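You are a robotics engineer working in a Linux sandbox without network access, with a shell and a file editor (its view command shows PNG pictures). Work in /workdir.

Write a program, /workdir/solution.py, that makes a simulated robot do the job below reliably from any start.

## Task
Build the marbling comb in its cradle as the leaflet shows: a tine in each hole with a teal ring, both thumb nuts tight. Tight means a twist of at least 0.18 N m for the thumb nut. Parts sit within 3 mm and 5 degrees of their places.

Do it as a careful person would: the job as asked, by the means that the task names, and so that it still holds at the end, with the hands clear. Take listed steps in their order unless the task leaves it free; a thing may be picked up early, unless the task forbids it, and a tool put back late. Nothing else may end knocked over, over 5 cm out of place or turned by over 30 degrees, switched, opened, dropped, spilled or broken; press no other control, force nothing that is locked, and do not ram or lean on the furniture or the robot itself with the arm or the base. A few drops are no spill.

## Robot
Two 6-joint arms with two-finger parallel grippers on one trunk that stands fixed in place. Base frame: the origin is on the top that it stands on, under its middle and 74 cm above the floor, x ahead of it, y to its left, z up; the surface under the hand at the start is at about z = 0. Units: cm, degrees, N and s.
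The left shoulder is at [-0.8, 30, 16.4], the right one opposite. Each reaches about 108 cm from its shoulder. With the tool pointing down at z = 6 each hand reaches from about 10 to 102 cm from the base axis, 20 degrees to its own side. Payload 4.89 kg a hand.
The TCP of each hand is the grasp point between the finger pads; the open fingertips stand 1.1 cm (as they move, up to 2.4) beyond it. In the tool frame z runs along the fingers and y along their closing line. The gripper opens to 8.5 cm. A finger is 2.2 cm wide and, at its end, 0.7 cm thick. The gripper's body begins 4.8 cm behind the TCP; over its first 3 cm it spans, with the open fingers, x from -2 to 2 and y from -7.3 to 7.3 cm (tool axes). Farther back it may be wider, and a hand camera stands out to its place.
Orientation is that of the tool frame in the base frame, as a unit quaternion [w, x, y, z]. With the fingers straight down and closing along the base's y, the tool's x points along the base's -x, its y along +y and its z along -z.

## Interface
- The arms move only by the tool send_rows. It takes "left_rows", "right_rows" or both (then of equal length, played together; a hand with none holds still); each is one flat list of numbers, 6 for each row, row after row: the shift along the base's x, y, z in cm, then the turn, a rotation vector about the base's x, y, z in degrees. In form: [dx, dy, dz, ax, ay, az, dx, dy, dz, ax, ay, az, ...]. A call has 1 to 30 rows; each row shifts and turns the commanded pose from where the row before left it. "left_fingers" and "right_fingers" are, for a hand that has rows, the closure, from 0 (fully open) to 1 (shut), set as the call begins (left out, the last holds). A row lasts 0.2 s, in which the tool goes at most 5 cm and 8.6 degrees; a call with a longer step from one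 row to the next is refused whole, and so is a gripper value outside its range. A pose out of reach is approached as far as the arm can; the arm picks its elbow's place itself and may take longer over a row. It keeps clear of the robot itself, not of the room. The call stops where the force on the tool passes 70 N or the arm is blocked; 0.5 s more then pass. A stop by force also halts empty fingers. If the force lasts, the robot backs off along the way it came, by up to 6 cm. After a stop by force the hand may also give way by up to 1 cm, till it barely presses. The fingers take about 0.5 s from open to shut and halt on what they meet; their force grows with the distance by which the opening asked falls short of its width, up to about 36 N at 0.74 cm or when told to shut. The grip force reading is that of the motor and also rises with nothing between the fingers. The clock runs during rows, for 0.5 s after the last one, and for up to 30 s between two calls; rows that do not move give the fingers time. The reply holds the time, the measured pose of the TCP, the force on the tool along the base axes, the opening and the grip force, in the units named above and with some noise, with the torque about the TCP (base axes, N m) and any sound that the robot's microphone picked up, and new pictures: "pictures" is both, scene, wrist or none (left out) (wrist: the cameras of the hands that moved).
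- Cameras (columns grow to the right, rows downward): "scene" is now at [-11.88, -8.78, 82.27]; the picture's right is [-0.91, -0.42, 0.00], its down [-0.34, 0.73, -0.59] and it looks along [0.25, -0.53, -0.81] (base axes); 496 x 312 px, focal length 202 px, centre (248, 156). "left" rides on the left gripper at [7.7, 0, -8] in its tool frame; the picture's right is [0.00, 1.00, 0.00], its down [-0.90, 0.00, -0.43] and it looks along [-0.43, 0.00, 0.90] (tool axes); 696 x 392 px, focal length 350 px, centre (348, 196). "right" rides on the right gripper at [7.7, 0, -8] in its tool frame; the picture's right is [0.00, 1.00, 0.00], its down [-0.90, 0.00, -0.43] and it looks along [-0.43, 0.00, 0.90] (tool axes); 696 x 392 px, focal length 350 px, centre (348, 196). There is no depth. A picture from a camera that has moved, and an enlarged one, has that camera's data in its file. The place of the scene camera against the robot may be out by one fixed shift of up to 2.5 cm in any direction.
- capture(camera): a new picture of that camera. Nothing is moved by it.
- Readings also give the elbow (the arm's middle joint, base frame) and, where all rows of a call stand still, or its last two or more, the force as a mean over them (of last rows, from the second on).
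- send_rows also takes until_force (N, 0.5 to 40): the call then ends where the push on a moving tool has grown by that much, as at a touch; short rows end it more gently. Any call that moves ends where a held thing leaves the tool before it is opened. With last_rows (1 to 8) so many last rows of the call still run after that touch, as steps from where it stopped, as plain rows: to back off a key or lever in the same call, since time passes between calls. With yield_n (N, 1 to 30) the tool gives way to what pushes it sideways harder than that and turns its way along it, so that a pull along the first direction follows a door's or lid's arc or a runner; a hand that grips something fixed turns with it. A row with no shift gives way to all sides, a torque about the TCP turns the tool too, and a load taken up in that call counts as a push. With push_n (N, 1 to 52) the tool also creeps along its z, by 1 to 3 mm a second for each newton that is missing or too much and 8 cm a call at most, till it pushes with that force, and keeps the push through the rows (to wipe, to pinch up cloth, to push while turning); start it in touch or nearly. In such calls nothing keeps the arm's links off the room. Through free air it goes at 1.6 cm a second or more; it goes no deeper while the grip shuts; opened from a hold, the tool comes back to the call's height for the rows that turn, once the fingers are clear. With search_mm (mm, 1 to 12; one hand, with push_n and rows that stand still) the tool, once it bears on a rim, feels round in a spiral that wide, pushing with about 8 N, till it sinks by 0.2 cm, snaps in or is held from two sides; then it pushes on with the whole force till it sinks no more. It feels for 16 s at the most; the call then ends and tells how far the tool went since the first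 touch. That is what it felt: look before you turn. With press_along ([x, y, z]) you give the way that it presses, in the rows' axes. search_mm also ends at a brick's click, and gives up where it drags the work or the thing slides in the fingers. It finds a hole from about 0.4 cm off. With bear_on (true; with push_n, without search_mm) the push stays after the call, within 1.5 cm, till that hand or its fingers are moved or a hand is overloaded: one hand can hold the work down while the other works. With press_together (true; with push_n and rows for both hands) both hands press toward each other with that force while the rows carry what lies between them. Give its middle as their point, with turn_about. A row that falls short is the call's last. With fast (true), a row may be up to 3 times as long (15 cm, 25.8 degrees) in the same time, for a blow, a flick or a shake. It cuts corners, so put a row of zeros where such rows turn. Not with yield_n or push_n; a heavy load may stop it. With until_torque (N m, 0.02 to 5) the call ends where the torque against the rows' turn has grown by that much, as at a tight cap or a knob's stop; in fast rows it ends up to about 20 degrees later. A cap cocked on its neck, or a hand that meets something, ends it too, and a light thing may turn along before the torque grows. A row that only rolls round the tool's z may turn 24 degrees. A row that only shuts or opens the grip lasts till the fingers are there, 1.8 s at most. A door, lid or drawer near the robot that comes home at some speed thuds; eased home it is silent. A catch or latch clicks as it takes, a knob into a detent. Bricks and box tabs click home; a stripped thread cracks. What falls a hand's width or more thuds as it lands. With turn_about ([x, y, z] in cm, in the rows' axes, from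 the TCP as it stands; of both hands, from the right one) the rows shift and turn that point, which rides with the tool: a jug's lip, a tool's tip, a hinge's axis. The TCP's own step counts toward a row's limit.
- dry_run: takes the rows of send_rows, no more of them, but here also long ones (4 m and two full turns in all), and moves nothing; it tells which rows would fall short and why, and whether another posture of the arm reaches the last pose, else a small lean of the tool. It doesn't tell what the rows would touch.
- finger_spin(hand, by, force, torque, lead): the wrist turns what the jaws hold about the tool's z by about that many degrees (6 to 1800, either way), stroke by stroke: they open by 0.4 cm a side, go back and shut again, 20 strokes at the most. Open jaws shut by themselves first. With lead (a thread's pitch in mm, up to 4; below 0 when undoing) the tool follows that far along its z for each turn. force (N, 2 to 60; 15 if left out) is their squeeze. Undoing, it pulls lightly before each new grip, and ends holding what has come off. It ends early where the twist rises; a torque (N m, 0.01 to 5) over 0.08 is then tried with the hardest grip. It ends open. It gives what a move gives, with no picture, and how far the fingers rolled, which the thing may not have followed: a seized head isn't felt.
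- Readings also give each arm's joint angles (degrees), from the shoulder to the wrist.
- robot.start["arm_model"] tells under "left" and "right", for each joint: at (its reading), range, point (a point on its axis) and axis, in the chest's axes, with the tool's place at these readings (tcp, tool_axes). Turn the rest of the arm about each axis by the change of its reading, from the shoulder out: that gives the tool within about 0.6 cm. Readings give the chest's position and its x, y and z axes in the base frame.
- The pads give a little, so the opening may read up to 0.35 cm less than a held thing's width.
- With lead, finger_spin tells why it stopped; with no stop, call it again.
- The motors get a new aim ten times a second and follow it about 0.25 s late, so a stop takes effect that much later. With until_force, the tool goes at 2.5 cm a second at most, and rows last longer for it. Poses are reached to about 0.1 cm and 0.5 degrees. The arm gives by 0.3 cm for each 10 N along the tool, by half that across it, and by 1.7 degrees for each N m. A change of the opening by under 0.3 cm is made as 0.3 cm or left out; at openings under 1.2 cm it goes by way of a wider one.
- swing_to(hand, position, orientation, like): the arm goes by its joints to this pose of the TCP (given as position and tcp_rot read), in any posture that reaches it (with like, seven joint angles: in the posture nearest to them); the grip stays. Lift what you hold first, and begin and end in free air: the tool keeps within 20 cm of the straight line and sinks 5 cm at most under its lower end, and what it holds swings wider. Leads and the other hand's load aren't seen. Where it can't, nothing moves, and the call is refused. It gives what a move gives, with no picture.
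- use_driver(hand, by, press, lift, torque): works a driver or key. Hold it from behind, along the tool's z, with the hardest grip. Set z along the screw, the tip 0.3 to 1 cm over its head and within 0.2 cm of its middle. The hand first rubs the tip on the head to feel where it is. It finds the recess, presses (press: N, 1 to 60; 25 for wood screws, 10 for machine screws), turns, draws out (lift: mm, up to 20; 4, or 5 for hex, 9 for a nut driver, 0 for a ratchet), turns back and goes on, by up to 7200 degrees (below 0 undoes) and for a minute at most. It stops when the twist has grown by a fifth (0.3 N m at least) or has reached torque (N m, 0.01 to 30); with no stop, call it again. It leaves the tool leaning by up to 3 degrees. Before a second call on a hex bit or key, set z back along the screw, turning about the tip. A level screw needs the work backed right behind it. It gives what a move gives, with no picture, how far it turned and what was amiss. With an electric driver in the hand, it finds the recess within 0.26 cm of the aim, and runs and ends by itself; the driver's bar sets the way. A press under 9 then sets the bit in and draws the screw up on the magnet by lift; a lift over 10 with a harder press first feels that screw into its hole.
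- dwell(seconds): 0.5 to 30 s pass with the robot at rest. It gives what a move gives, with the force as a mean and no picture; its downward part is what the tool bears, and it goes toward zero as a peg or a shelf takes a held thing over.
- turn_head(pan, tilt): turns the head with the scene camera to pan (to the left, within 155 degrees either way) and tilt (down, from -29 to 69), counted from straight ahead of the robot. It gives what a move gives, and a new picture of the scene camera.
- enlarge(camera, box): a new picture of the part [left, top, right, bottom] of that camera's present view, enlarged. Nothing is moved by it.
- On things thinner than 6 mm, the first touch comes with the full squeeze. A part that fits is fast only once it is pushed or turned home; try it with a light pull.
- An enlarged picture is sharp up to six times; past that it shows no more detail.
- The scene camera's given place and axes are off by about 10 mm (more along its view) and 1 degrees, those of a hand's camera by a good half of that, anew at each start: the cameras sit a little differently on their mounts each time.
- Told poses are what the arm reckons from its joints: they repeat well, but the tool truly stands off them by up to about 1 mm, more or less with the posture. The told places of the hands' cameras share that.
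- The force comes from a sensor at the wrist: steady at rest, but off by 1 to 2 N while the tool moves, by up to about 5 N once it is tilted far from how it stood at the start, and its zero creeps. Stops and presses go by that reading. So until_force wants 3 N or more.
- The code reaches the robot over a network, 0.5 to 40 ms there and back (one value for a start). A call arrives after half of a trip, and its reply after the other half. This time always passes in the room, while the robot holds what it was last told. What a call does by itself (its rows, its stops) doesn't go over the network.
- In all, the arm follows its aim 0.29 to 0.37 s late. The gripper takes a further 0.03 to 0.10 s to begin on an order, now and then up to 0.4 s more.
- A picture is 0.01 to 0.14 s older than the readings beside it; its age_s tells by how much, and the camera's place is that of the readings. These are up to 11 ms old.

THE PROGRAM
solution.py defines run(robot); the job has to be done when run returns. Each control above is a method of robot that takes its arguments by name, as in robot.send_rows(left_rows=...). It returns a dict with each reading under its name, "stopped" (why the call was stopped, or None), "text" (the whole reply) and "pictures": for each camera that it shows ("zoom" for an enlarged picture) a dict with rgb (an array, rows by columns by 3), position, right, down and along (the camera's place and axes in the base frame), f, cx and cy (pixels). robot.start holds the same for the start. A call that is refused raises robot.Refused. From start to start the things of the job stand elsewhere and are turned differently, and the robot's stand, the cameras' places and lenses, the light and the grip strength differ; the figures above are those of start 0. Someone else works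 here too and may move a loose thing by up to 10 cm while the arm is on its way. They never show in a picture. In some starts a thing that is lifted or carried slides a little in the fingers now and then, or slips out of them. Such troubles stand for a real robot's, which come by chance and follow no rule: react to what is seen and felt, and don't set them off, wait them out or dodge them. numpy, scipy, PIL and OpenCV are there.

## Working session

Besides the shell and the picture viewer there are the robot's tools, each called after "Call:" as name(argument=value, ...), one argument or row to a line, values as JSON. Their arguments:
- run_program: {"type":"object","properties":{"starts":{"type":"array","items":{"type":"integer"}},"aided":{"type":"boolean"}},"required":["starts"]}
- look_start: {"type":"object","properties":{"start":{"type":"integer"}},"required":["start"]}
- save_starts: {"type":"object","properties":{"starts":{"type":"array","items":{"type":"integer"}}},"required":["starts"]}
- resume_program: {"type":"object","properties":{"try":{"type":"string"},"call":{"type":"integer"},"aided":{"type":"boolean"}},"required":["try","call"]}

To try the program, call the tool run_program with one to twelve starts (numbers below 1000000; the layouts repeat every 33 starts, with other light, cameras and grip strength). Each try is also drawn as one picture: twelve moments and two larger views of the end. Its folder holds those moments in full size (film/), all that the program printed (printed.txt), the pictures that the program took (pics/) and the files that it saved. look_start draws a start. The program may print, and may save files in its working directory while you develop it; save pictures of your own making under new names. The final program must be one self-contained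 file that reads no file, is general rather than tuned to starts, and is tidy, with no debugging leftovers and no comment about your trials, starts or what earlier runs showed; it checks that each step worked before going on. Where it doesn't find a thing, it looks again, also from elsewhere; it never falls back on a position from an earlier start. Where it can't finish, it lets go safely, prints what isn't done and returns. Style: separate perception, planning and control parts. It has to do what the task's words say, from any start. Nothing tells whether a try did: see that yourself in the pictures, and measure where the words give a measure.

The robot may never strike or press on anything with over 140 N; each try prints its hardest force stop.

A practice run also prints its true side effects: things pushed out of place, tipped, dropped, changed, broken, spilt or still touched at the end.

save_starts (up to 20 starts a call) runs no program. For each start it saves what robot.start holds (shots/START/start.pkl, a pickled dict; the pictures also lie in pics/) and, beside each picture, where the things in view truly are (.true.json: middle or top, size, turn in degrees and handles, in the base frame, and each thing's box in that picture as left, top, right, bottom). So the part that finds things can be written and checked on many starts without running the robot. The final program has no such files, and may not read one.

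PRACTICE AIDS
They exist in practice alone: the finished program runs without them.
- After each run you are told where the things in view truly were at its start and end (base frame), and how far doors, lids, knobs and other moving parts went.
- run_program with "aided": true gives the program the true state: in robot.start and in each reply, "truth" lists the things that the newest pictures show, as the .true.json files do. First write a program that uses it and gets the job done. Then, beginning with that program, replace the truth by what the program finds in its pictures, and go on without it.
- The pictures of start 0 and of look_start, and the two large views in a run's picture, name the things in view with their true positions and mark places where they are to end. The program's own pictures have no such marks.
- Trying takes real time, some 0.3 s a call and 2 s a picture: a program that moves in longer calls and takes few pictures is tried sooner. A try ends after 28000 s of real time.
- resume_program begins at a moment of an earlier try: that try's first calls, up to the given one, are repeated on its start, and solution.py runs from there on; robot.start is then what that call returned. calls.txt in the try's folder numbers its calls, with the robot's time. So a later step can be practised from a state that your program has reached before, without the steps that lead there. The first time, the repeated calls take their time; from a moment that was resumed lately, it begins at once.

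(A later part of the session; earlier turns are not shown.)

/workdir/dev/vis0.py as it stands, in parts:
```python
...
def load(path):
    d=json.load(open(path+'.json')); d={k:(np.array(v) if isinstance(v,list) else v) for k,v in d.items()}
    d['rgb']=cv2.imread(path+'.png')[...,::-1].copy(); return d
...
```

```bash
mkdir -p /workdir/dev/parts && cd /workdir/dev/parts && cat > 10_geometry.py <<'E'
"""Builds the marbling comb in its cradle: spine, tines, handle bar, thumb nuts.

Sections: geometry, robot model, parts, perception, planning, control, job.
Units are cm, degrees, N and N m.  A pose is a 4 x 4 matrix in the base frame;
most functions also take whole arrays of poses.
"""

from dataclasses import dataclass, field

import cv2
import numpy as np
from scipy.ndimage import gaussian_filter1d
from scipy.optimize import least_squares
from scipy.spatial.transform import Rotation


class Failure(Exception):
    """A step did not work out."""


class Dropped(Failure):
    """The held part has left the fingers."""


# =============================================================================
# Geometry
# =============================================================================

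UP = np.array([0.0, 0.0, 1.0])


def vec(x, y, z):
    return np.stack(np.broadcast_arrays(x, y, z), -1).astype(float)


def dot(a, b):
    return np.einsum("...i,...i->...", a, b)


def norm(a):
    return np.sqrt(dot(a, a))


def unit(a):
    return a / (norm(a)[..., None] + 1e-12)


def frame(axes, origin):
    shape = np.broadcast_shapes(np.shape(axes)[:-2], np.shape(origin)[:-1])
    pose = np.zeros(shape + (4, 4))
    pose[..., :3, :3], pose[..., :3, 3], pose[..., 3, 3] = axes, origin, 1.0
    return pose


def shift(x=0.0, y=0.0, z=0.0):
    return frame(np.eye(3), vec(x, y, z))


def twist(step):
    """The pose for a shift and a rotation vector, six numbers in all."""
    step = np.asarray(step, float)
    turns = Rotation.from_rotvec(step[..., 3:].reshape(-1, 3), degrees=True)
    return frame(turns.as_matrix().reshape(step.shape[:-1] + (3, 3)), step[..., :3])


def turn(x=0.0, y=0.0, z=0.0):
    rotation = vec(x, y, z)
    return twist(np.concatenate([0 * rotation, rotation], -1))


def flat(x, y, yaw=0.0, z=0.0):
    """An upright pose."""
    return shift(x, y, z) @ turn(z=yaw)


def inverse(pose):
    return np.linalg.inv(pose)


def origin(pose):
    return pose[..., :3, 3]


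def yaw_of(pose):
    return np.degrees(np.arctan2(pose[..., 1, 0], pose[..., 0, 0]))


def tilt_of(pose):
    return np.degrees(np.arccos(np.clip(pose[..., 2, 2], -1, 1)))


def carry(pose, points):
    """Points (n x 3) given in a frame, as seen from outside it."""
    return np.asarray(points, float) @ np.swapaxes(pose[..., :3, :3], -1, -2) + pose[..., None, :3, 3]


def step_between(start, end):
    """Shift and rotation vector, in base axes, that lead from one pose to another."""
    axes = end[..., :3, :3] @ np.swapaxes(start[..., :3, :3], -1, -2)
    rotation = Rotation.from_matrix(axes.reshape(-1, 3, 3)).as_rotvec(degrees=True)
    return np.concatenate([origin(end) - origin(start), rotation.reshape(axes.shape[:-1])], -1)


def between(start, end, fractions):
    """Poses on the straight way from start to end."""
    steps = np.asarray(fractions)[:, None] * step_between(start, end)
    return frame(twist(steps)[:, :3, :3] @ start[:3, :3], origin(start) + steps[:, :3])


def grid(*axes):
    """Every combination of the given values, one flat array for each axis."""
    return [a.ravel() for a in np.meshgrid(*axes, indexing="ij")]


def segment_distance(a, b, c, d):
    """Distance between the segments a-b and c-d."""
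    u, v, w = b - a, d - c, a - c
    uu, uv, vv, uw, vw = dot(u, u) + 1e-9, dot(u, v), dot(v, v) + 1e-9, dot(u, w), dot(v, w)
    s = np.clip((uv * vw - vv * uw) / (uu * vv - uv * uv + 1e-9), 0, 1)
    t = np.clip((uv * s + vw) / vv, 0, 1)
    s = np.clip((uv * t - uw) / uu, 0, 1)
    return norm(w + s[..., None] * u - t[..., None] * v)


@dataclass
class Capsules:
    """Rounded rods from a to b (... x k x 3) with k radii."""

    a: np.ndarray
    b: np.ndarray
    radius: np.ndarray

    @classmethod
    def of(cls, rods):
        ends = np.broadcast_arrays(*[np.asarray(end, float) for rod in rods for end in rod[:2]])
        return cls(np.stack(ends[0::2], -2), np.stack(ends[1::2], -2), np.array([rod[2] for rod in rods], float))

    def rods(self):
        return [(self.a[..., k, :], self.b[..., k, :], r) for k, r in enumerate(self.radius)]

    def __add__(self, other):
        return Capsules.of(self.rods() + other.rods())

    def __getitem__(self, index):
        return Capsules(self.a[..., index, :], self.b[..., index, :], self.radius[index])

    def moved(self, pose):
        return Capsules(carry(pose, self.a), carry(pose, self.b), self.radius)

    def gaps(self, other):
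        """For each of these rods, the gap to the nearest of the other ones."""
        distance = segment_distance(self.a[..., :, None, :], self.b[..., :, None, :],
                                    other.a[..., None, :, :], other.b[..., None, :, :])
        return (distance - other.radius).min(-1) - self.radius

    def spheres(self):
        """Centres and radii of balls strung closely along the rods."""
        centres, radii = [], []
        for a, b, radius in self.rods():
            count = int(np.ceil(np.nanmax(norm(b - a), initial=0.0) / max(radius, 0.6))) + 1
            centres.append(a[..., None, :] + np.linspace(0, 1, count)[:, None] * (b - a)[..., None, :])
            radii += [radius] * count
        return np.concatenate(centres, -2), np.array(radii)


@dataclass
class Box:
    """A block with its middle at pose and the given half sizes."""

    pose: np.ndarray
    half: np.ndarray

    @classmethod
    def standing(cls, length, width, bottom, top, x=0.0, y=0.0):
        return cls(shift(x, y, (bottom + top) / 2), np.array([length, width, top - bottom]) / 2)

    def moved(self, pose):
        return Box(pose @ self.pose, self.half)

    def local(self, points):
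        return (points - origin(self.pose)) @ self.pose[:3, :3]

    def distance(self, points):
        over = np.abs(self.local(points)) - self.half
        return norm(np.maximum(over, 0)) + np.minimum(over.max(-1), 0)

    def blocks(self, eye, points):
        """Whether the block lies between the eye and each point."""
        start = self.local(eye)
        way = self.local(points) - start + 1e-9
        near, far = (-self.half - start) / way, (self.half - start) / way
        enter, leave = np.minimum(near, far).max(-1), np.maximum(near, far).min(-1)
        return (enter < leave) & (leave > 0) & (enter < 1)


E
cat > 20_robot.py <<'E'
# =============================================================================
# Robot model
# =============================================================================

SIDES = ("left", "right")
OTHER = {"left": "right", "right": "left"}
FULL_OPENING = 8.5
CAMERA = frame(np.array([[0, -0.902, -0.431], [1, 0, 0], [0, -0.431, 0.902]]), [7.7, 0, -8])
HEAD_COLUMN = Capsules.of([((0, 0, 0), (0, 0, 4.7), 4.5), ((-7, 0, 9), (4, 0, 9), 1.5),
                           ((0, 0, 10), (-14, 0, 70), 1.0), ((-4, 0, 10), (-14.5, 0, 70), 1.5),
                           ((-13, 0, 76), (-13, 0, 84), 10.0)])
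KEEP_OUT = 2.2  # the robot's own control holds its links this far apart


def finger_reach(opening):
    """How far the fingertips stand beyond the TCP."""
    return float(np.interp(opening, [0, 1.3, 2.5, 4.25, 6.5, 8.5], [2.42, 2.45, 2.39, 2.24, 1.8, 1.12]))


def finger_boxes(opening):
    """The fingers and the links behind them, in the tool frame."""
    tip, side = finger_reach(opening), opening / 2
    return [box for s in (-1, 1) for box in (
        Box.standing(2.2, 0.75, tip - 4.0, tip, y=s * (side + 0.375)),
        Box.standing(2.2, 1.6, tip - 6.0, tip - 1.8, y=s * (side + 0.8)),
        Box.standing(3.9, 5.6, -9.0, tip - 5.0, y=s * (side / 2 + 3.2)))]


def hand_shape(opening):
    """The hand at its true size, in the tool frame: the four fingertip rods first."""
    tip, side = finger_reach(opening), opening / 2
    span = 4.6 + 0.12 * opening
    rods = [((x, s * (side + 0.37), tip - 0.37), (x, s * (side + 0.37), tip - 2.4), 0.42)
            for s in (-1, 1) for x in (-0.73, 0.73)]
    for s in (-1, 1):
        rods += [((0, s * (side + 0.7), tip - 2.8), (0, s * (side + 1.4), tip - 5.2), 1.2),
                 ((0, s * (side + 1.4), tip - 5.8), (0, s * span, -6.5), 1.9)]
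    rods += [((0, -span, -7.5), (0, span, -7.5), 2.0), ((0, 0, -9.5), (0, 0, -14), 4.3),
             ((7.9, -1, -10), (7.9, 1, -10), 2.6)]
    return Capsules.of(rods)


def hand_keep_out(opening):
    """The hand as the robot's own control keeps it clear of the robot."""
    span, side, tip = 4.1 + 0.24 * opening, opening / 2, finger_reach(opening) - 1.6
    return Capsules.of([((0, 0, -14), (0, 0, -9.9), 4.3), ((0, -span, -6.2), (0, span, -6.2), 1.2),
                        ((0, side + 1, -4), (0, side, tip), 0.7), ((0, -side - 1, -4), (0, -side, tip), 0.7),
                        ((7.9, 0, -10.5), (7.9, 0, -10.5), 1.2)])


class Arm:
    """Kinematics and shape of one arm, elbow up and wrist over the hand.

    The left arm mirrors the right one, so both are reckoned as a right arm.
    """

    ROOT, MOVING, WRIST = slice(0, 4), slice(2, None), slice(6, None)
    TRUE_RADII = np.array([7.6, 6.0, 6.0, 5.0, 6.0, 4.0, 4.2, 4.2, 4.2])
    KEEP_OUT_RADII = np.array([9.5, 6.3, 7.3, 5.0, 6.9, 3.8, 5.4, 3.9, 4.3])

    def __init__(self, side, start):
        model = start["arm_model"][side]
        self.mirror = np.array([1.0, 1.0 if side == "right" else -1.0, 1.0])
        points = np.array(model["point"]) * self.mirror
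        across = np.array(model["axis"][1]) * self.mirror * self.mirror[1]
        in_plane = points - np.outer((points - points[0]) @ across, across)
        self.base = points[0] + UP * start["chest position"][2]
        self.upper, self.fore, self.link = (norm(in_plane[k + 1] - in_plane[k]) for k in (2, 3, 5)) \
            if False else self._lengths(model, in_plane)
E
python3 - <<'E'
import pickle,numpy as np
for n in (0,5,23):
  s=pickle.load(open(f'/workdir/shots/{n}/start.pkl','rb'))
  for side in('left','right'):
    m=s['arm_model'][side]; P=np.array(m['point']); ac=np.array(m['axis'][1]); lat=(P-P[0])@ac; I=P-np.outer(lat,ac)
    w=np.array(m['tcp'])-P[5]; ax=np.array(m['axis'][5])
    print(lat.round(2),np.linalg.norm(np.diff(I,axis=0),axis=1).round(2),w@ax,w@np.array(m['tool_axes'][2]))
E
```

```text
[  0.  -13.8 -13.8  -0.7  -0.7 -13.4 -13.4] [0.000e+00 0.000e+00 4.250e+01 3.921e+01 1.000e-02 1.414e+01] 10.007895999999995 24.205059000000002
[ 0.   13.8  13.8   0.7   0.7  13.4  13.38] [ 0.    0.   42.51 39.2   0.   14.14] -10.001684000000001 24.200959000000005
[  0.   -13.8  -13.8   -0.7   -0.71 -13.4  -13.41] [0.000e+00 0.000e+00 4.251e+01 3.920e+01 1.000e-02 1.414e+01] 9.997036999999999 24.204130000000003
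[ 0.   13.8  13.8   0.7   0.7  13.41 13.41] [ 0.    0.   42.51 39.2   0.   14.14] -10.00142 24.201000000000004
[  0.   -13.8  -13.8   -0.7   -0.7  -13.39 -13.38] [ 0.    0.   42.51 39.2   0.   14.15] 10.002852000000006 24.204262
[ 0.  13.8 13.8  0.7  0.7 13.4 13.4] [0.000e+00 0.000e+00 4.251e+01 3.920e+01 1.000e-02 1.414e+01] -10.000412999999998 24.214109999999994
```

```bash
cd /workdir; ls; ls dev dev/parts runs; cat dev/parts/10_geometry.py; cat dev/parts/20_robot.py
```

```text
dev
mont.py
ortho.py
pics
runs
sheet.py
shots
solution.py
start0
survey.py
dev:
__pycache__
capfit.py
capfit2.py
kin0.py
meas1.py
meas2.py
parts
probe_an.py
t.py
vis0.py

dev/parts:
10_geometry.py
20_robot.py

runs:
002_start1
004_start22
005_start22
006_start22
007_start22
"""Builds the marbling comb in its cradle: spine, tines, handle bar, thumb nuts.

Sections: geometry, robot model, parts, perception, planning, control, job.
Units are cm, degrees, N and N m.  A pose is a 4 x 4 matrix in the base frame;
most functions also take whole arrays of poses.
"""

from dataclasses import dataclass, field

import cv2
import numpy as np
from scipy.ndimage import gaussian_filter1d
from scipy.optimize import least_squares
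from scipy.spatial.transform import Rotation


class Failure(Exception):
    """A step did not work out."""


class Dropped(Failure):
    """The held part has left the fingers."""


# =============================================================================
# Geometry
# =============================================================================

UP = np.array([0.0, 0.0, 1.0])


def vec(x, y, z):
    return np.stack(np.broadcast_arrays(x, y, z), -1).astype(float)


def dot(a, b):
    return np.einsum("...i,...i->...", a, b)


def norm(a):
    return np.sqrt(dot(a, a))


def unit(a):
    return a / (norm(a)[..., None] + 1e-12)


def frame(axes, origin):
    shape = np.broadcast_shapes(np.shape(axes)[:-2], np.shape(origin)[:-1])
    pose = np.zeros(shape + (4, 4))
    pose[..., :3, :3], pose[..., :3, 3], pose[..., 3, 3] = axes, origin, 1.0
    return pose


def shift(x=0.0, y=0.0, z=0.0):
    return frame(np.eye(3), vec(x, y, z))


def twist(step):
    """The pose for a shift and a rotation vector, six numbers in all."""
    step = np.asarray(step, float)
    turns = Rotation.from_rotvec(step[..., 3:].reshape(-1, 3), degrees=True)
    return frame(turns.as_matrix().reshape(step.shape[:-1] + (3, 3)), step[..., :3])


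def turn(x=0.0, y=0.0, z=0.0):
    rotation = vec(x, y, z)
    return twist(np.concatenate([0 * rotation, rotation], -1))


def flat(x, y, yaw=0.0, z=0.0):
    """An upright pose."""
    return shift(x, y, z) @ turn(z=yaw)


def inverse(pose):
    return np.linalg.inv(pose)


def origin(pose):
    return pose[..., :3, 3]


def yaw_of(pose):
    return np.degrees(np.arctan2(pose[..., 1, 0], pose[..., 0, 0]))


def tilt_of(pose):
    return np.degrees(np.arccos(np.clip(pose[..., 2, 2], -1, 1)))


def carry(pose, points):
    """Points (n x 3) given in a frame, as seen from outside it."""
    return np.asarray(points, float) @ np.swapaxes(pose[..., :3, :3], -1, -2) + pose[..., None, :3, 3]


def step_between(start, end):
    """Shift and rotation vector, in base axes, that lead from one pose to another."""
    axes = end[..., :3, :3] @ np.swapaxes(start[..., :3, :3], -1, -2)
    rotation = Rotation.from_matrix(axes.reshape(-1, 3, 3)).as_rotvec(degrees=True)
    return np.concatenate([origin(end) - origin(start), rotation.reshape(axes.shape[:-1])], -1)


def between(start, end, fractions):
    """Poses on the straight way from start to end."""
    steps = np.asarray(fractions)[:, None] * step_between(start, end)
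    return frame(twist(steps)[:, :3, :3] @ start[:3, :3], origin(start) + steps[:, :3])


def grid(*axes):
    """Every combination of the given values, one flat array for each axis."""
    return [a.ravel() for a in np.meshgrid(*axes, indexing="ij")]


def segment_distance(a, b, c, d):
    """Distance between the segments a-b and c-d."""
    u, v, w = b - a, d - c, a - c
    uu, uv, vv, uw, vw = dot(u, u) + 1e-9, dot(u, v), dot(v, v) + 1e-9, dot(u, w), dot(v, w)
    s = np.clip((uv * vw - vv * uw) / (uu * vv - uv * uv + 1e-9), 0, 1)
    t = np.clip((uv * s + vw) / vv, 0, 1)
    s = np.clip((uv * t - uw) / uu, 0, 1)
    return norm(w + s[..., None] * u - t[..., None] * v)


@dataclass
class Capsules:
    """Rounded rods from a to b (... x k x 3) with k radii."""

    a: np.ndarray
    b: np.ndarray
    radius: np.ndarray

    @classmethod
    def of(cls, rods):
        ends = np.broadcast_arrays(*[np.asarray(end, float) for rod in rods for end in rod[:2]])
        return cls(np.stack(ends[0::2], -2), np.stack(ends[1::2], -2), np.array([rod[2] for rod in rods], float))

    def rods(self):
        return [(self.a[..., k, :], self.b[..., k, :], r) for k, r in enumerate(self.radius)]

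    def __add__(self, other):
        return Capsules.of(self.rods() + other.rods())

    def __getitem__(self, index):
        return Capsules(self.a[..., index, :], self.b[..., index, :], self.radius[index])

    def moved(self, pose):
        return Capsules(carry(pose, self.a), carry(pose, self.b), self.radius)

    def gaps(self, other):
        """For each of these rods, the gap to the nearest of the other ones."""
        distance = segment_distance(self.a[..., :, None, :], self.b[..., :, None, :],
                                    other.a[..., None, :, :], other.b[..., None, :, :])
        return (distance - other.radius).min(-1) - self.radius

    def spheres(self):
        """Centres and radii of balls strung closely along the rods."""
        centres, radii = [], []
        for a, b, radius in self.rods():
            count = int(np.ceil(np.nanmax(norm(b - a), initial=0.0) / max(radius, 0.6))) + 1
            centres.append(a[..., None, :] + np.linspace(0, 1, count)[:, None] * (b - a)[..., None, :])
            radii += [radius] * count
        return np.concatenate(centres, -2), np.array(radii)


@dataclass
class Box:
    """A block with its middle at pose and the given half sizes."""

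    pose: np.ndarray
    half: np.ndarray

    @classmethod
    def standing(cls, length, width, bottom, top, x=0.0, y=0.0):
        return cls(shift(x, y, (bottom + top) / 2), np.array([length, width, top - bottom]) / 2)

    def moved(self, pose):
        return Box(pose @ self.pose, self.half)

    def local(self, points):
        return (points - origin(self.pose)) @ self.pose[:3, :3]

    def distance(self, points):
        over = np.abs(self.local(points)) - self.half
        return norm(np.maximum(over, 0)) + np.minimum(over.max(-1), 0)

    def blocks(self, eye, points):
        """Whether the block lies between the eye and each point."""
        start = self.local(eye)
        way = self.local(points) - start + 1e-9
        near, far = (-self.half - start) / way, (self.half - start) / way
        enter, leave = np.minimum(near, far).max(-1), np.maximum(near, far).min(-1)
        return (enter < leave) & (leave > 0) & (enter < 1)


# =============================================================================
# Robot model
# =============================================================================

SIDES = ("left", "right")
OTHER = {"left": "right", "right": "left"}
FULL_OPENING = 8.5
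CAMERA = frame(np.array([[0, -0.902, -0.431], [1, 0, 0], [0, -0.431, 0.902]]), [7.7, 0, -8])
HEAD_COLUMN = Capsules.of([((0, 0, 0), (0, 0, 4.7), 4.5), ((-7, 0, 9), (4, 0, 9), 1.5),
                           ((0, 0, 10), (-14, 0, 70), 1.0), ((-4, 0, 10), (-14.5, 0, 70), 1.5),
                           ((-13, 0, 76), (-13, 0, 84), 10.0)])
KEEP_OUT = 2.2  # the robot's own control holds its links this far apart


def finger_reach(opening):
    """How far the fingertips stand beyond the TCP."""
    return float(np.interp(opening, [0, 1.3, 2.5, 4.25, 6.5, 8.5], [2.42, 2.45, 2.39, 2.24, 1.8, 1.12]))


def finger_boxes(opening):
    """The fingers and the links behind them, in the tool frame."""
    tip, side = finger_reach(opening), opening / 2
    return [box for s in (-1, 1) for box in (
        Box.standing(2.2, 0.75, tip - 4.0, tip, y=s * (side + 0.375)),
        Box.standing(2.2, 1.6, tip - 6.0, tip - 1.8, y=s * (side + 0.8)),
        Box.standing(3.9, 5.6, -9.0, tip - 5.0, y=s * (side / 2 + 3.2)))]


def hand_shape(opening):
    """The hand at its true size, in the tool frame: the four fingertip rods first."""
    tip, side = finger_reach(opening), opening / 2
    span = 4.6 + 0.12 * opening
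    rods = [((x, s * (side + 0.37), tip - 0.37), (x, s * (side + 0.37), tip - 2.4), 0.42)
            for s in (-1, 1) for x in (-0.73, 0.73)]
    for s in (-1, 1):
        rods += [((0, s * (side + 0.7), tip - 2.8), (0, s * (side + 1.4), tip - 5.2), 1.2),
                 ((0, s * (side + 1.4), tip - 5.8), (0, s * span, -6.5), 1.9)]
    rods += [((0, -span, -7.5), (0, span, -7.5), 2.0), ((0, 0, -9.5), (0, 0, -14), 4.3),
             ((7.9, -1, -10), (7.9, 1, -10), 2.6)]
    return Capsules.of(rods)


def hand_keep_out(opening):
    """The hand as the robot's own control keeps it clear of the robot."""
    span, side, tip = 4.1 + 0.24 * opening, opening / 2, finger_reach(opening) - 1.6
    return Capsules.of([((0, 0, -14), (0, 0, -9.9), 4.3), ((0, -span, -6.2), (0, span, -6.2), 1.2),
                        ((0, side + 1, -4), (0, side, tip), 0.7), ((0, -side - 1, -4), (0, -side, tip), 0.7),
                        ((7.9, 0, -10.5), (7.9, 0, -10.5), 1.2)])


class Arm:
    """Kinematics and shape of one arm, elbow up and wrist over the hand.

    The left arm mirrors the right one, so both are reckoned as a right arm.
    """

    ROOT, MOVING, WRIST = slice(0, 4), slice(2, None), slice(6, None)
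    TRUE_RADII = np.array([7.6, 6.0, 6.0, 5.0, 6.0, 4.0, 4.2, 4.2, 4.2])
    KEEP_OUT_RADII = np.array([9.5, 6.3, 7.3, 5.0, 6.9, 3.8, 5.4, 3.9, 4.3])

    def __init__(self, side, start):
        model = start["arm_model"][side]
        self.mirror = np.array([1.0, 1.0 if side == "right" else -1.0, 1.0])
        points = np.array(model["point"]) * self.mirror
        across = np.array(model["axis"][1]) * self.mirror * self.mirror[1]
        in_plane = points - np.outer((points - points[0]) @ across, across)
        self.base = points[0] + UP * start["chest position"][2]
        self.upper, self.fore, self.link = (norm(in_plane[k + 1] - in_plane[k]) for k in (2, 3, 5)) \
            if False else self._lengths(model, in_plane)
```

```bash
cd /workdir; cat dev/kin0.py; cat dev/vis0.py; cat dev/capfit2.py; cat survey.py; cat mont.py
```

```text
import numpy as np
from scipy.spatial.transform import Rotation as Rot
UP=np.array([0,0,1.])
SG={'right':1.,'left':-1.}
BASE=np.array([6,-42,16.4]); L1,L2,LAT,L5,L6=42.5,39.2,13.4,10.,24.2
LO=np.array([-170,-95,2,-66,-170,-175.]); HI=np.array([170,112,164,273,170,175.])
def fk(side,q):
    q=np.radians(np.asarray(q,float)); c=lambda a:np.cos(a)[...,None]; s=lambda a:np.sin(a)[...,None]
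    h=q[...,0]; z0=np.zeros_like(h)
    u=np.stack([np.cos(h),np.sin(h),z0],-1); l=np.stack([-np.sin(h),np.cos(h),z0],-1)
    d=lambda a:s(a)*u+c(a)*UP
    E=BASE+L1*d(q[...,1]); W=E+L2*d(q[...,1]+q[...,2]); a=q[...,1]+q[...,2]-q[...,3]
    f=d(a+np.pi/2); dn=d(a+np.pi); W3=W+LAT*l+L5*f
    b=q[...,4]-np.pi/2
    z=c(b)*dn-s(b)*l; y0=c(b)*l+s(b)*dn
    x=-c(q[...,5])*f+s(q[...,5])*y0
    m=np.array([1,SG[side],1]); x=x*m; z=z*m
    return (W3*m+L6*z), np.stack([x,np.cross(z,x),z],-1)
def ik(side,p,R):
    m=np.array([1,SG[side],1]); p=np.asarray(p,float)*m; x=R[...,0]*m; z=R[...,2]*m
    w=p-L6*z-BASE; d=np.hypot(w[...,0],w[...,1])
    with np.errstate(invalid='ignore'):
        h=np.arctan2(w[...,1],w[...,0])-np.arcsin(LAT/d); h=(h+np.pi)%(2*np.pi)-np.pi
        z0=np.zeros_like(h)
        u=np.stack([np.cos(h),np.sin(h),z0],-1); l=np.stack([-np.sin(h),np.cos(h),z0],-1)
        dot=lambda a,b:(a*b).sum(-1)
        b=-np.arcsin(np.clip(dot(z,l),-1,1)); a=np.arctan2(-dot(z,u),-z[...,2])
        f=np.cos(a)[...,None]*u-np.sin(a)[...,None]*UP; dn=-np.sin(a)[...,None]*u-np.cos(a)[...,None]*UP
        y0=np.cos(b)[...,None]*l+np.sin(b)[...,None]*dn
        q6=np.arctan2(dot(x,y0),-dot(x,f))
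        w1=w-L5*f; r=dot(w1,u); hz=w1[...,2]
        q3=np.arccos((r*r+hz*hz-L1*L1-L2*L2)/(2*L1*L2))
        q2=np.arctan2(r,hz)-np.arctan2(L2*np.sin(q3),L1+L2*np.cos(q3))
    return np.degrees(np.stack([h,q2,q3,q2+q3-a,b+np.pi/2,q6],-1))
def quat(qw): return Rot.from_quat(np.roll(qw,-1)).as_matrix()
def tool(yaw=0,lean=0,roll=0):
    "yaw: azimuth the camera looks to; lean>0: fingers point along yaw"
    return (Rot.from_euler('z',yaw,degrees=True)*Rot.from_euler('y',180-lean,degrees=True)*Rot.from_euler('x',roll,degrees=True)).as_matrix()
class Bot:
    def __init__(s,robot): s.r=robot; s.last=robot.start; s.st=dict(robot.start)
    def upd(s,r):
        s.st.update({k:v for k,v in r.items() if k!='pictures'}); s.last=r; return r
    def q(s,side): return np.delete(np.array(s.st[side+'_joint angles'],float),2)
    def pose(s,side): return np.array(s.st[side+'_position'],float), quat(s.st[side+'_tcp_rot'])
    def rows(s,side,P,R):
        p,r=s.pose(side); out=[]
        for a,b in zip(P,R):
            out.append(np.r_[a-p,Rot.from_matrix(b@r.T).as_rotvec(degrees=True)]); p,r=a,b
        return np.array(out)
    def jrows(s,side,q1,q0=None):
        q0=s.q(side) if q0 is None else q0
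        for n in range(2,200):
            t=np.linspace(0,1,n+1)[1:,None]; P,R=fk(side,q0+(np.array(q1)-q0)*t); rows=s.rows(side,P,R)
            if np.linalg.norm(rows[:,:3],axis=1).max()<4.8 and np.linalg.norm(rows[:,3:],axis=1).max()<8.3: return rows
    def send(s,side,rows,**k):
        rows=np.asarray(rows,float).reshape(-1,6)
        for i in range(0,len(rows),30):
            r=s.upd(s.r.send_rows(**{side+'_rows':rows[i:i+30].ravel().tolist()},**k))
            if r['stopped']: print('STOP',r['stopped']); break
        return r
    def jgo(s,side,q1,**k):
        r=s.send(side,s.jrows(side,q1),**k); print('jgo',side,np.round(q1,1),'->',s.q(side),s.st['time']); return r
    def go(s,side,p,R,**k): return s.jgo(side,ik(side,p,R),**k)
    def line(s,side,p,R=None,step=4.8,**k):
        p0,R0=s.pose(side); R=R0 if R is None else R
        d=np.r_[np.array(p)-p0,Rot.from_matrix(R@R0.T).as_rotvec(degrees=True)]
        n=int(max(np.linalg.norm(d[:3])/step,np.linalg.norm(d[3:])/8.3))+1
        return s.send(side,[d/n]*n,**k)
    def dry(s,side,p,R):
        p0,R0=s.pose(side)
        d=np.r_[np.array(p)-p0,Rot.from_matrix(R@R0.T).as_rotvec(degrees=True)]
        return s.r.dry_run(**{side+'_rows':d.tolist()})['text']
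if __name__=='__main__':
    import pickle
    for n in range(0,33,4):
        st=pickle.load(open(f'/workdir/shots/{n}/start.pkl','rb'))
        for side in SG:
            q=np.delete(st[side+'_joint angles'],2); p,R=fk(side,q)
            print(n,side,np.round(p-st[side+'_position'],2),np.round(Rot.from_matrix(R@quat(st[side+'_tcp_rot']).T).as_rotvec(degrees=True),2),np.round(ik(side,p,R)-q,3))
    q=np.array([20,10,70,60,60,30.]); print(ik('left',*fk('left',q)))
    # against the arm model
    st=pickle.load(open('/workdir/shots/0/start.pkl','rb'))
    for side in SG:
        m=st['arm_model'][side]; q7=np.insert(q,2,0); p=np.array(m['tcp']); R=np.array(m['tool_axes']).T
        for j in range(6,-1,-1):
            r=Rot.from_rotvec(np.array(m['axis'][j])*np.radians(q7[j]-m['at'][j])).as_matrix(); p=r@(p-m['point'][j])+m['point'][j]; R=r@R
        pp,RR=fk(side,q); print(p+[0,0,16.4]-pp,np.abs(R-RR).max())
import numpy as np, cv2, json
from scipy.spatial.transform import Rotation as Rot
from scipy.optimize import least_squares
def load(path):
    d=json.load(open(path+'.json')); d={k:(np.array(v) if isinstance(v,list) else v) for k,v in d.items()}
    d['rgb']=cv2.imread(path+'.png')[...,::-1].copy(); return d
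def cam(p,d=np.zeros(6)):
    R=np.stack([p['right'],p['down'],p['along']],1); U,_,V=np.linalg.svd(R); R=U@V
    return p['position']+R@d[:3], R@Rot.from_rotvec(np.radians(d[3:6])).as_matrix()
def proj(p,P,d=np.zeros(6)):
    c,R=cam(p,d); X=(np.asarray(P)-c)@R
    return X[...,:2]/X[...,2:]*p['f']+[p['cx']-.5,p['cy']-.5]
def back(p,uv,z,d=np.zeros(6)):
    c,R=cam(p,d); uv=np.asarray(uv,float); r=np.concatenate([(uv-[p['cx']-.5,p['cy']-.5])/p['f'],np.ones(uv.shape[:-1]+(1,))],-1)@R.T
    return c+r*((z-c[2])/r[...,2])[...,None]
def tri(obs,d):
    A=np.zeros((3,3)); b=np.zeros(3)
    for p,uv in obs:
        c,R=cam(p,d); r=R@np.r_[(np.array(uv)-[p['cx']-.5,p['cy']-.5])/p['f'],1]; r/=np.linalg.norm(r)
        M=np.eye(3)-np.outer(r,r); A+=M; b+=M@c
    X=np.linalg.solve(A,b); return np.round(X,2),[np.round(proj(p,X,d)-uv,1) for p,uv in obs]
def rings(p):
    hsv=cv2.cvtColor(cv2.GaussianBlur(p['rgb'],(0,0),.7),cv2.COLOR_RGB2HSV)
    m=((abs(hsv[...,0].astype(int)-90)<20)&(hsv[...,1]>70)&(hsv[...,2]>90)).astype('u1')
    cs,_=cv2.findContours(m,cv2.RETR_EXTERNAL,cv2.CHAIN_APPROX_NONE); out=[]
    for c in cs:
        if len(c)<16 or c.min()<1 or c[:,0,0].max()>694 or c[:,0,1].max()>390: continue
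        e=cv2.fitEllipse(c); a=cv2.contourArea(c)
        if abs(a/(np.pi*e[1][0]*e[1][1]/4)-1)<.04: out.append(c[:,0].astype(float))
    return out
from capfit import *
from scipy.optimize import least_squares
rec=[]
for d,p,w,a in out:
    if p is None or 'joint' in w: continue
    g='own' if d['tag'].startswith('own') else ('other' if 'other' in w else 'head')
    rec.append((g,d['side'],ik(d['side'],p,d['R'][0]),2.5 if d['tag'] not in('own0','other0') else 8.5,d['other'],p,d['tag']))
X0=dict(colr=6,coltop=2,shr=6,sh0=3.8,sh1=15.8,upr=5,elr=5.5,el1=14.7,fo=3.8,w1r=4,w10=-1.3,w2r=4,w3r=4,bodyr=4,bodyz=-9,linkr=2,linky=4.5,linkz=-6,linko=.1,fr=1.2,fz=1,fy=.4,camx=8.2,camz=-9.5,camr=2.5,camy=0.5,
  px0=4,px1=-14.5,pr=2.5,pxb=-4,bfr=7.5,bfz=3,footr=5,footz=5,margin=2)
K=list(X0)
def vcaps(side,Q,op,x):
    p,R=fk(side,Q); m=np.array([1,SG[side],1]); q=np.radians(Q); h=q[:,0]; z=0*h
    u=np.stack([np.cos(h),np.sin(h),z],1); l=np.stack([-np.sin(h),np.cos(h),z],1); d=lambda a:np.sin(a)[:,None]*u+np.cos(a)[:,None]*UP
    B=BASE+0*u; E=B+L1*d(q[:,1]); W=E+L2*d(q[:,1]+q[:,2]); f=d(q[:,1]+q[:,2]-q[:,3]+np.pi/2); W2=W+LAT*l
    c={'col':(B-16*UP,B+x['coltop']*UP,x['colr']),'sh':(B+x['sh0']*l,B+x['sh1']*l,x['shr']),'up':(B+13.8*l,E+13.8*l,x['upr']),'el':(E+2.7*l,E+x['el1']*l,x['elr']),'fo':(E+.7*l,W+.7*l,x['fo']),
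       'w1':(W+x['w10']*l,W+12.7*l,x['w1r']),'w2':(W2-f,W2+11*f,x['w2r'])}
    c={k:(a*m,b*m,r) for k,(a,b,r) in c.items()}
    def T(a,b,c): return p+R[...,0]*np.reshape(a,(-1,1))+R[...,1]*np.reshape(b,(-1,1))+R[...,2]*np.reshape(c,(-1,1))
    ly=x['linky']+op*x['linko']; fz=x['fz']-1.3*(op/8.5)**2
    c.update(w3=(T(0,0,-26),T(0,0,-16),x['w3r']),body=(T(0,0,-14),T(0,0,x['bodyz']),x['bodyr']),link=(T(0,-ly,x['linkz']),T(0,ly,x['linkz']),x['linkr']),
       f1=(T(0,op/2+1,-4),T(0,op/2+x['fy'],fz),x['fr']),f2=(T(0,-op/2-1,-4),T(0,-op/2-x['fy'],fz),x['fr']),cam=(T(x['camx'],-x['camy'],x['camz']),T(x['camx'],x['camy'],x['camz']),x['camr']))
    return c
G={g:[r for r in rec if r[0]==g] for g in('own','other','head')}
def clear(x,g):
    r=G[g]; c=vcaps(r[0][1],np.array([t[2] for t in r]),np.array([t[3] for t in r]),x)
    if g=='own': o={k:c[k] for k in('col','sh','up')}; o['bfoot']=(np.array([6,-42,0.]),np.array([6,-42,x['bfz']]),x['bfr']); mine=[k for k in c if k not in('col','sh','up','el','fo')]
    elif g=='other': o=vcaps('right',np.array([t[4] for t in r]),np.full(len(r),2.5),x); mine=list(c)
    else: o={'pole':(np.array([x['px0'],0,10]),np.array([x['px1'],0,70]),x['pr']),'pole2':(np.array([x['pxb'],0,10]),np.array([x['px1'],0,70]),x['pr']),'bfoot':(np.array([6,-42,0.]),np.array([6,-42,x['bfz']]),x['bfr']),'foot':(np.zeros(3),np.array([0,0,x['footz']]),x['footr'])}; mine=list(c)
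    names=[(k,j) for k in mine for j in o]
    return names,np.array([segd(c[k][0],c[k][1],o[j][0],o[j][1])-c[k][2]-o[j][2]-x['margin'] for k,j in names])
v0=np.array([X0[k] for k in K],float); w=np.array([0.1 if k.startswith('px') else .6 for k in K])
def res(v):
    x=dict(zip(K,v)); return np.r_[np.concatenate([clear(x,g)[1].min(0) for g in G]),(v-v0)*w]
best=None
for px in ((4,-14.5),(0,-10)):
    v=v0.copy(); v[K.index('px0')],v[K.index('px1')]=px
    r=least_squares(res,v,loss='soft_l1',f_scale=.4); print(r.cost)
    if best is None or r.cost<best.cost: best=r
x=dict(zip(K,best.x)); print({k:round(float(v),2) for k,v in x.items()})
for g in G:
    names,C=clear(x,g); a=C.argmin(0)
    for i in np.unique(a): print(g,names[i],(a==i).sum(),np.percentile(C.min(0)[a==i],[0,10,50,90,100]).round(1))
    for j in np.where(abs(C.min(0))>1.5)[0]: print('    ',G[g][j][6],G[g][j][2].round(),G[g][j][5].round(1),names[a[j]],C.min(0)[j].round(1))
import pickle, json, sys, numpy as np, glob, os
for n in sorted(int(os.path.basename(p)) for p in glob.glob('shots/*')):
    s=pickle.load(open(f'shots/{n}/start.pkl','rb'))
    print('==',n,'L',s['left_position'],'R',s['right_position'],'head',s.get('head pan, tilt'),'chest',s['chest position'])
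    for k,p in s['pictures'].items():
        print('   cam',k,np.round(p['position'],1),np.round(p['along'],2),p['f'],p['rgb'].shape)
    t=json.load(open(f'shots/{n}/pics/000_scene.true.json'))
    for th in t['things']:
        print('   ',th['name'],th['centre'],th['size'],th['yaw'],th['tilt'], {k:v for k,v in th.items() if k not in('name','centre','size','yaw','tilt','box','foot_top_z')})
import sys, cv2, numpy as np
out=sys.argv[1]; cols=int(sys.argv[2]); ims=[cv2.imread(f) for f in sys.argv[3:]]
h=max(i.shape[0] for i in ims); w=max(i.shape[1] for i in ims)
o=[]
for f,i in zip(sys.argv[3:],ims):
    c=np.zeros((h,w,3),np.uint8); c[:i.shape[0],:i.shape[1]]=i
    cv2.putText(c,f.split('/')[-1][:-4],(3,14),0,0.45,(0,255,255),1); o.append(c)
while len(o)%cols: o.append(np.zeros((h,w,3),np.uint8))
cv2.imwrite(out,np.vstack([np.hstack(o[k:k+cols]) for k in range(0,len(o),cols)]))
```

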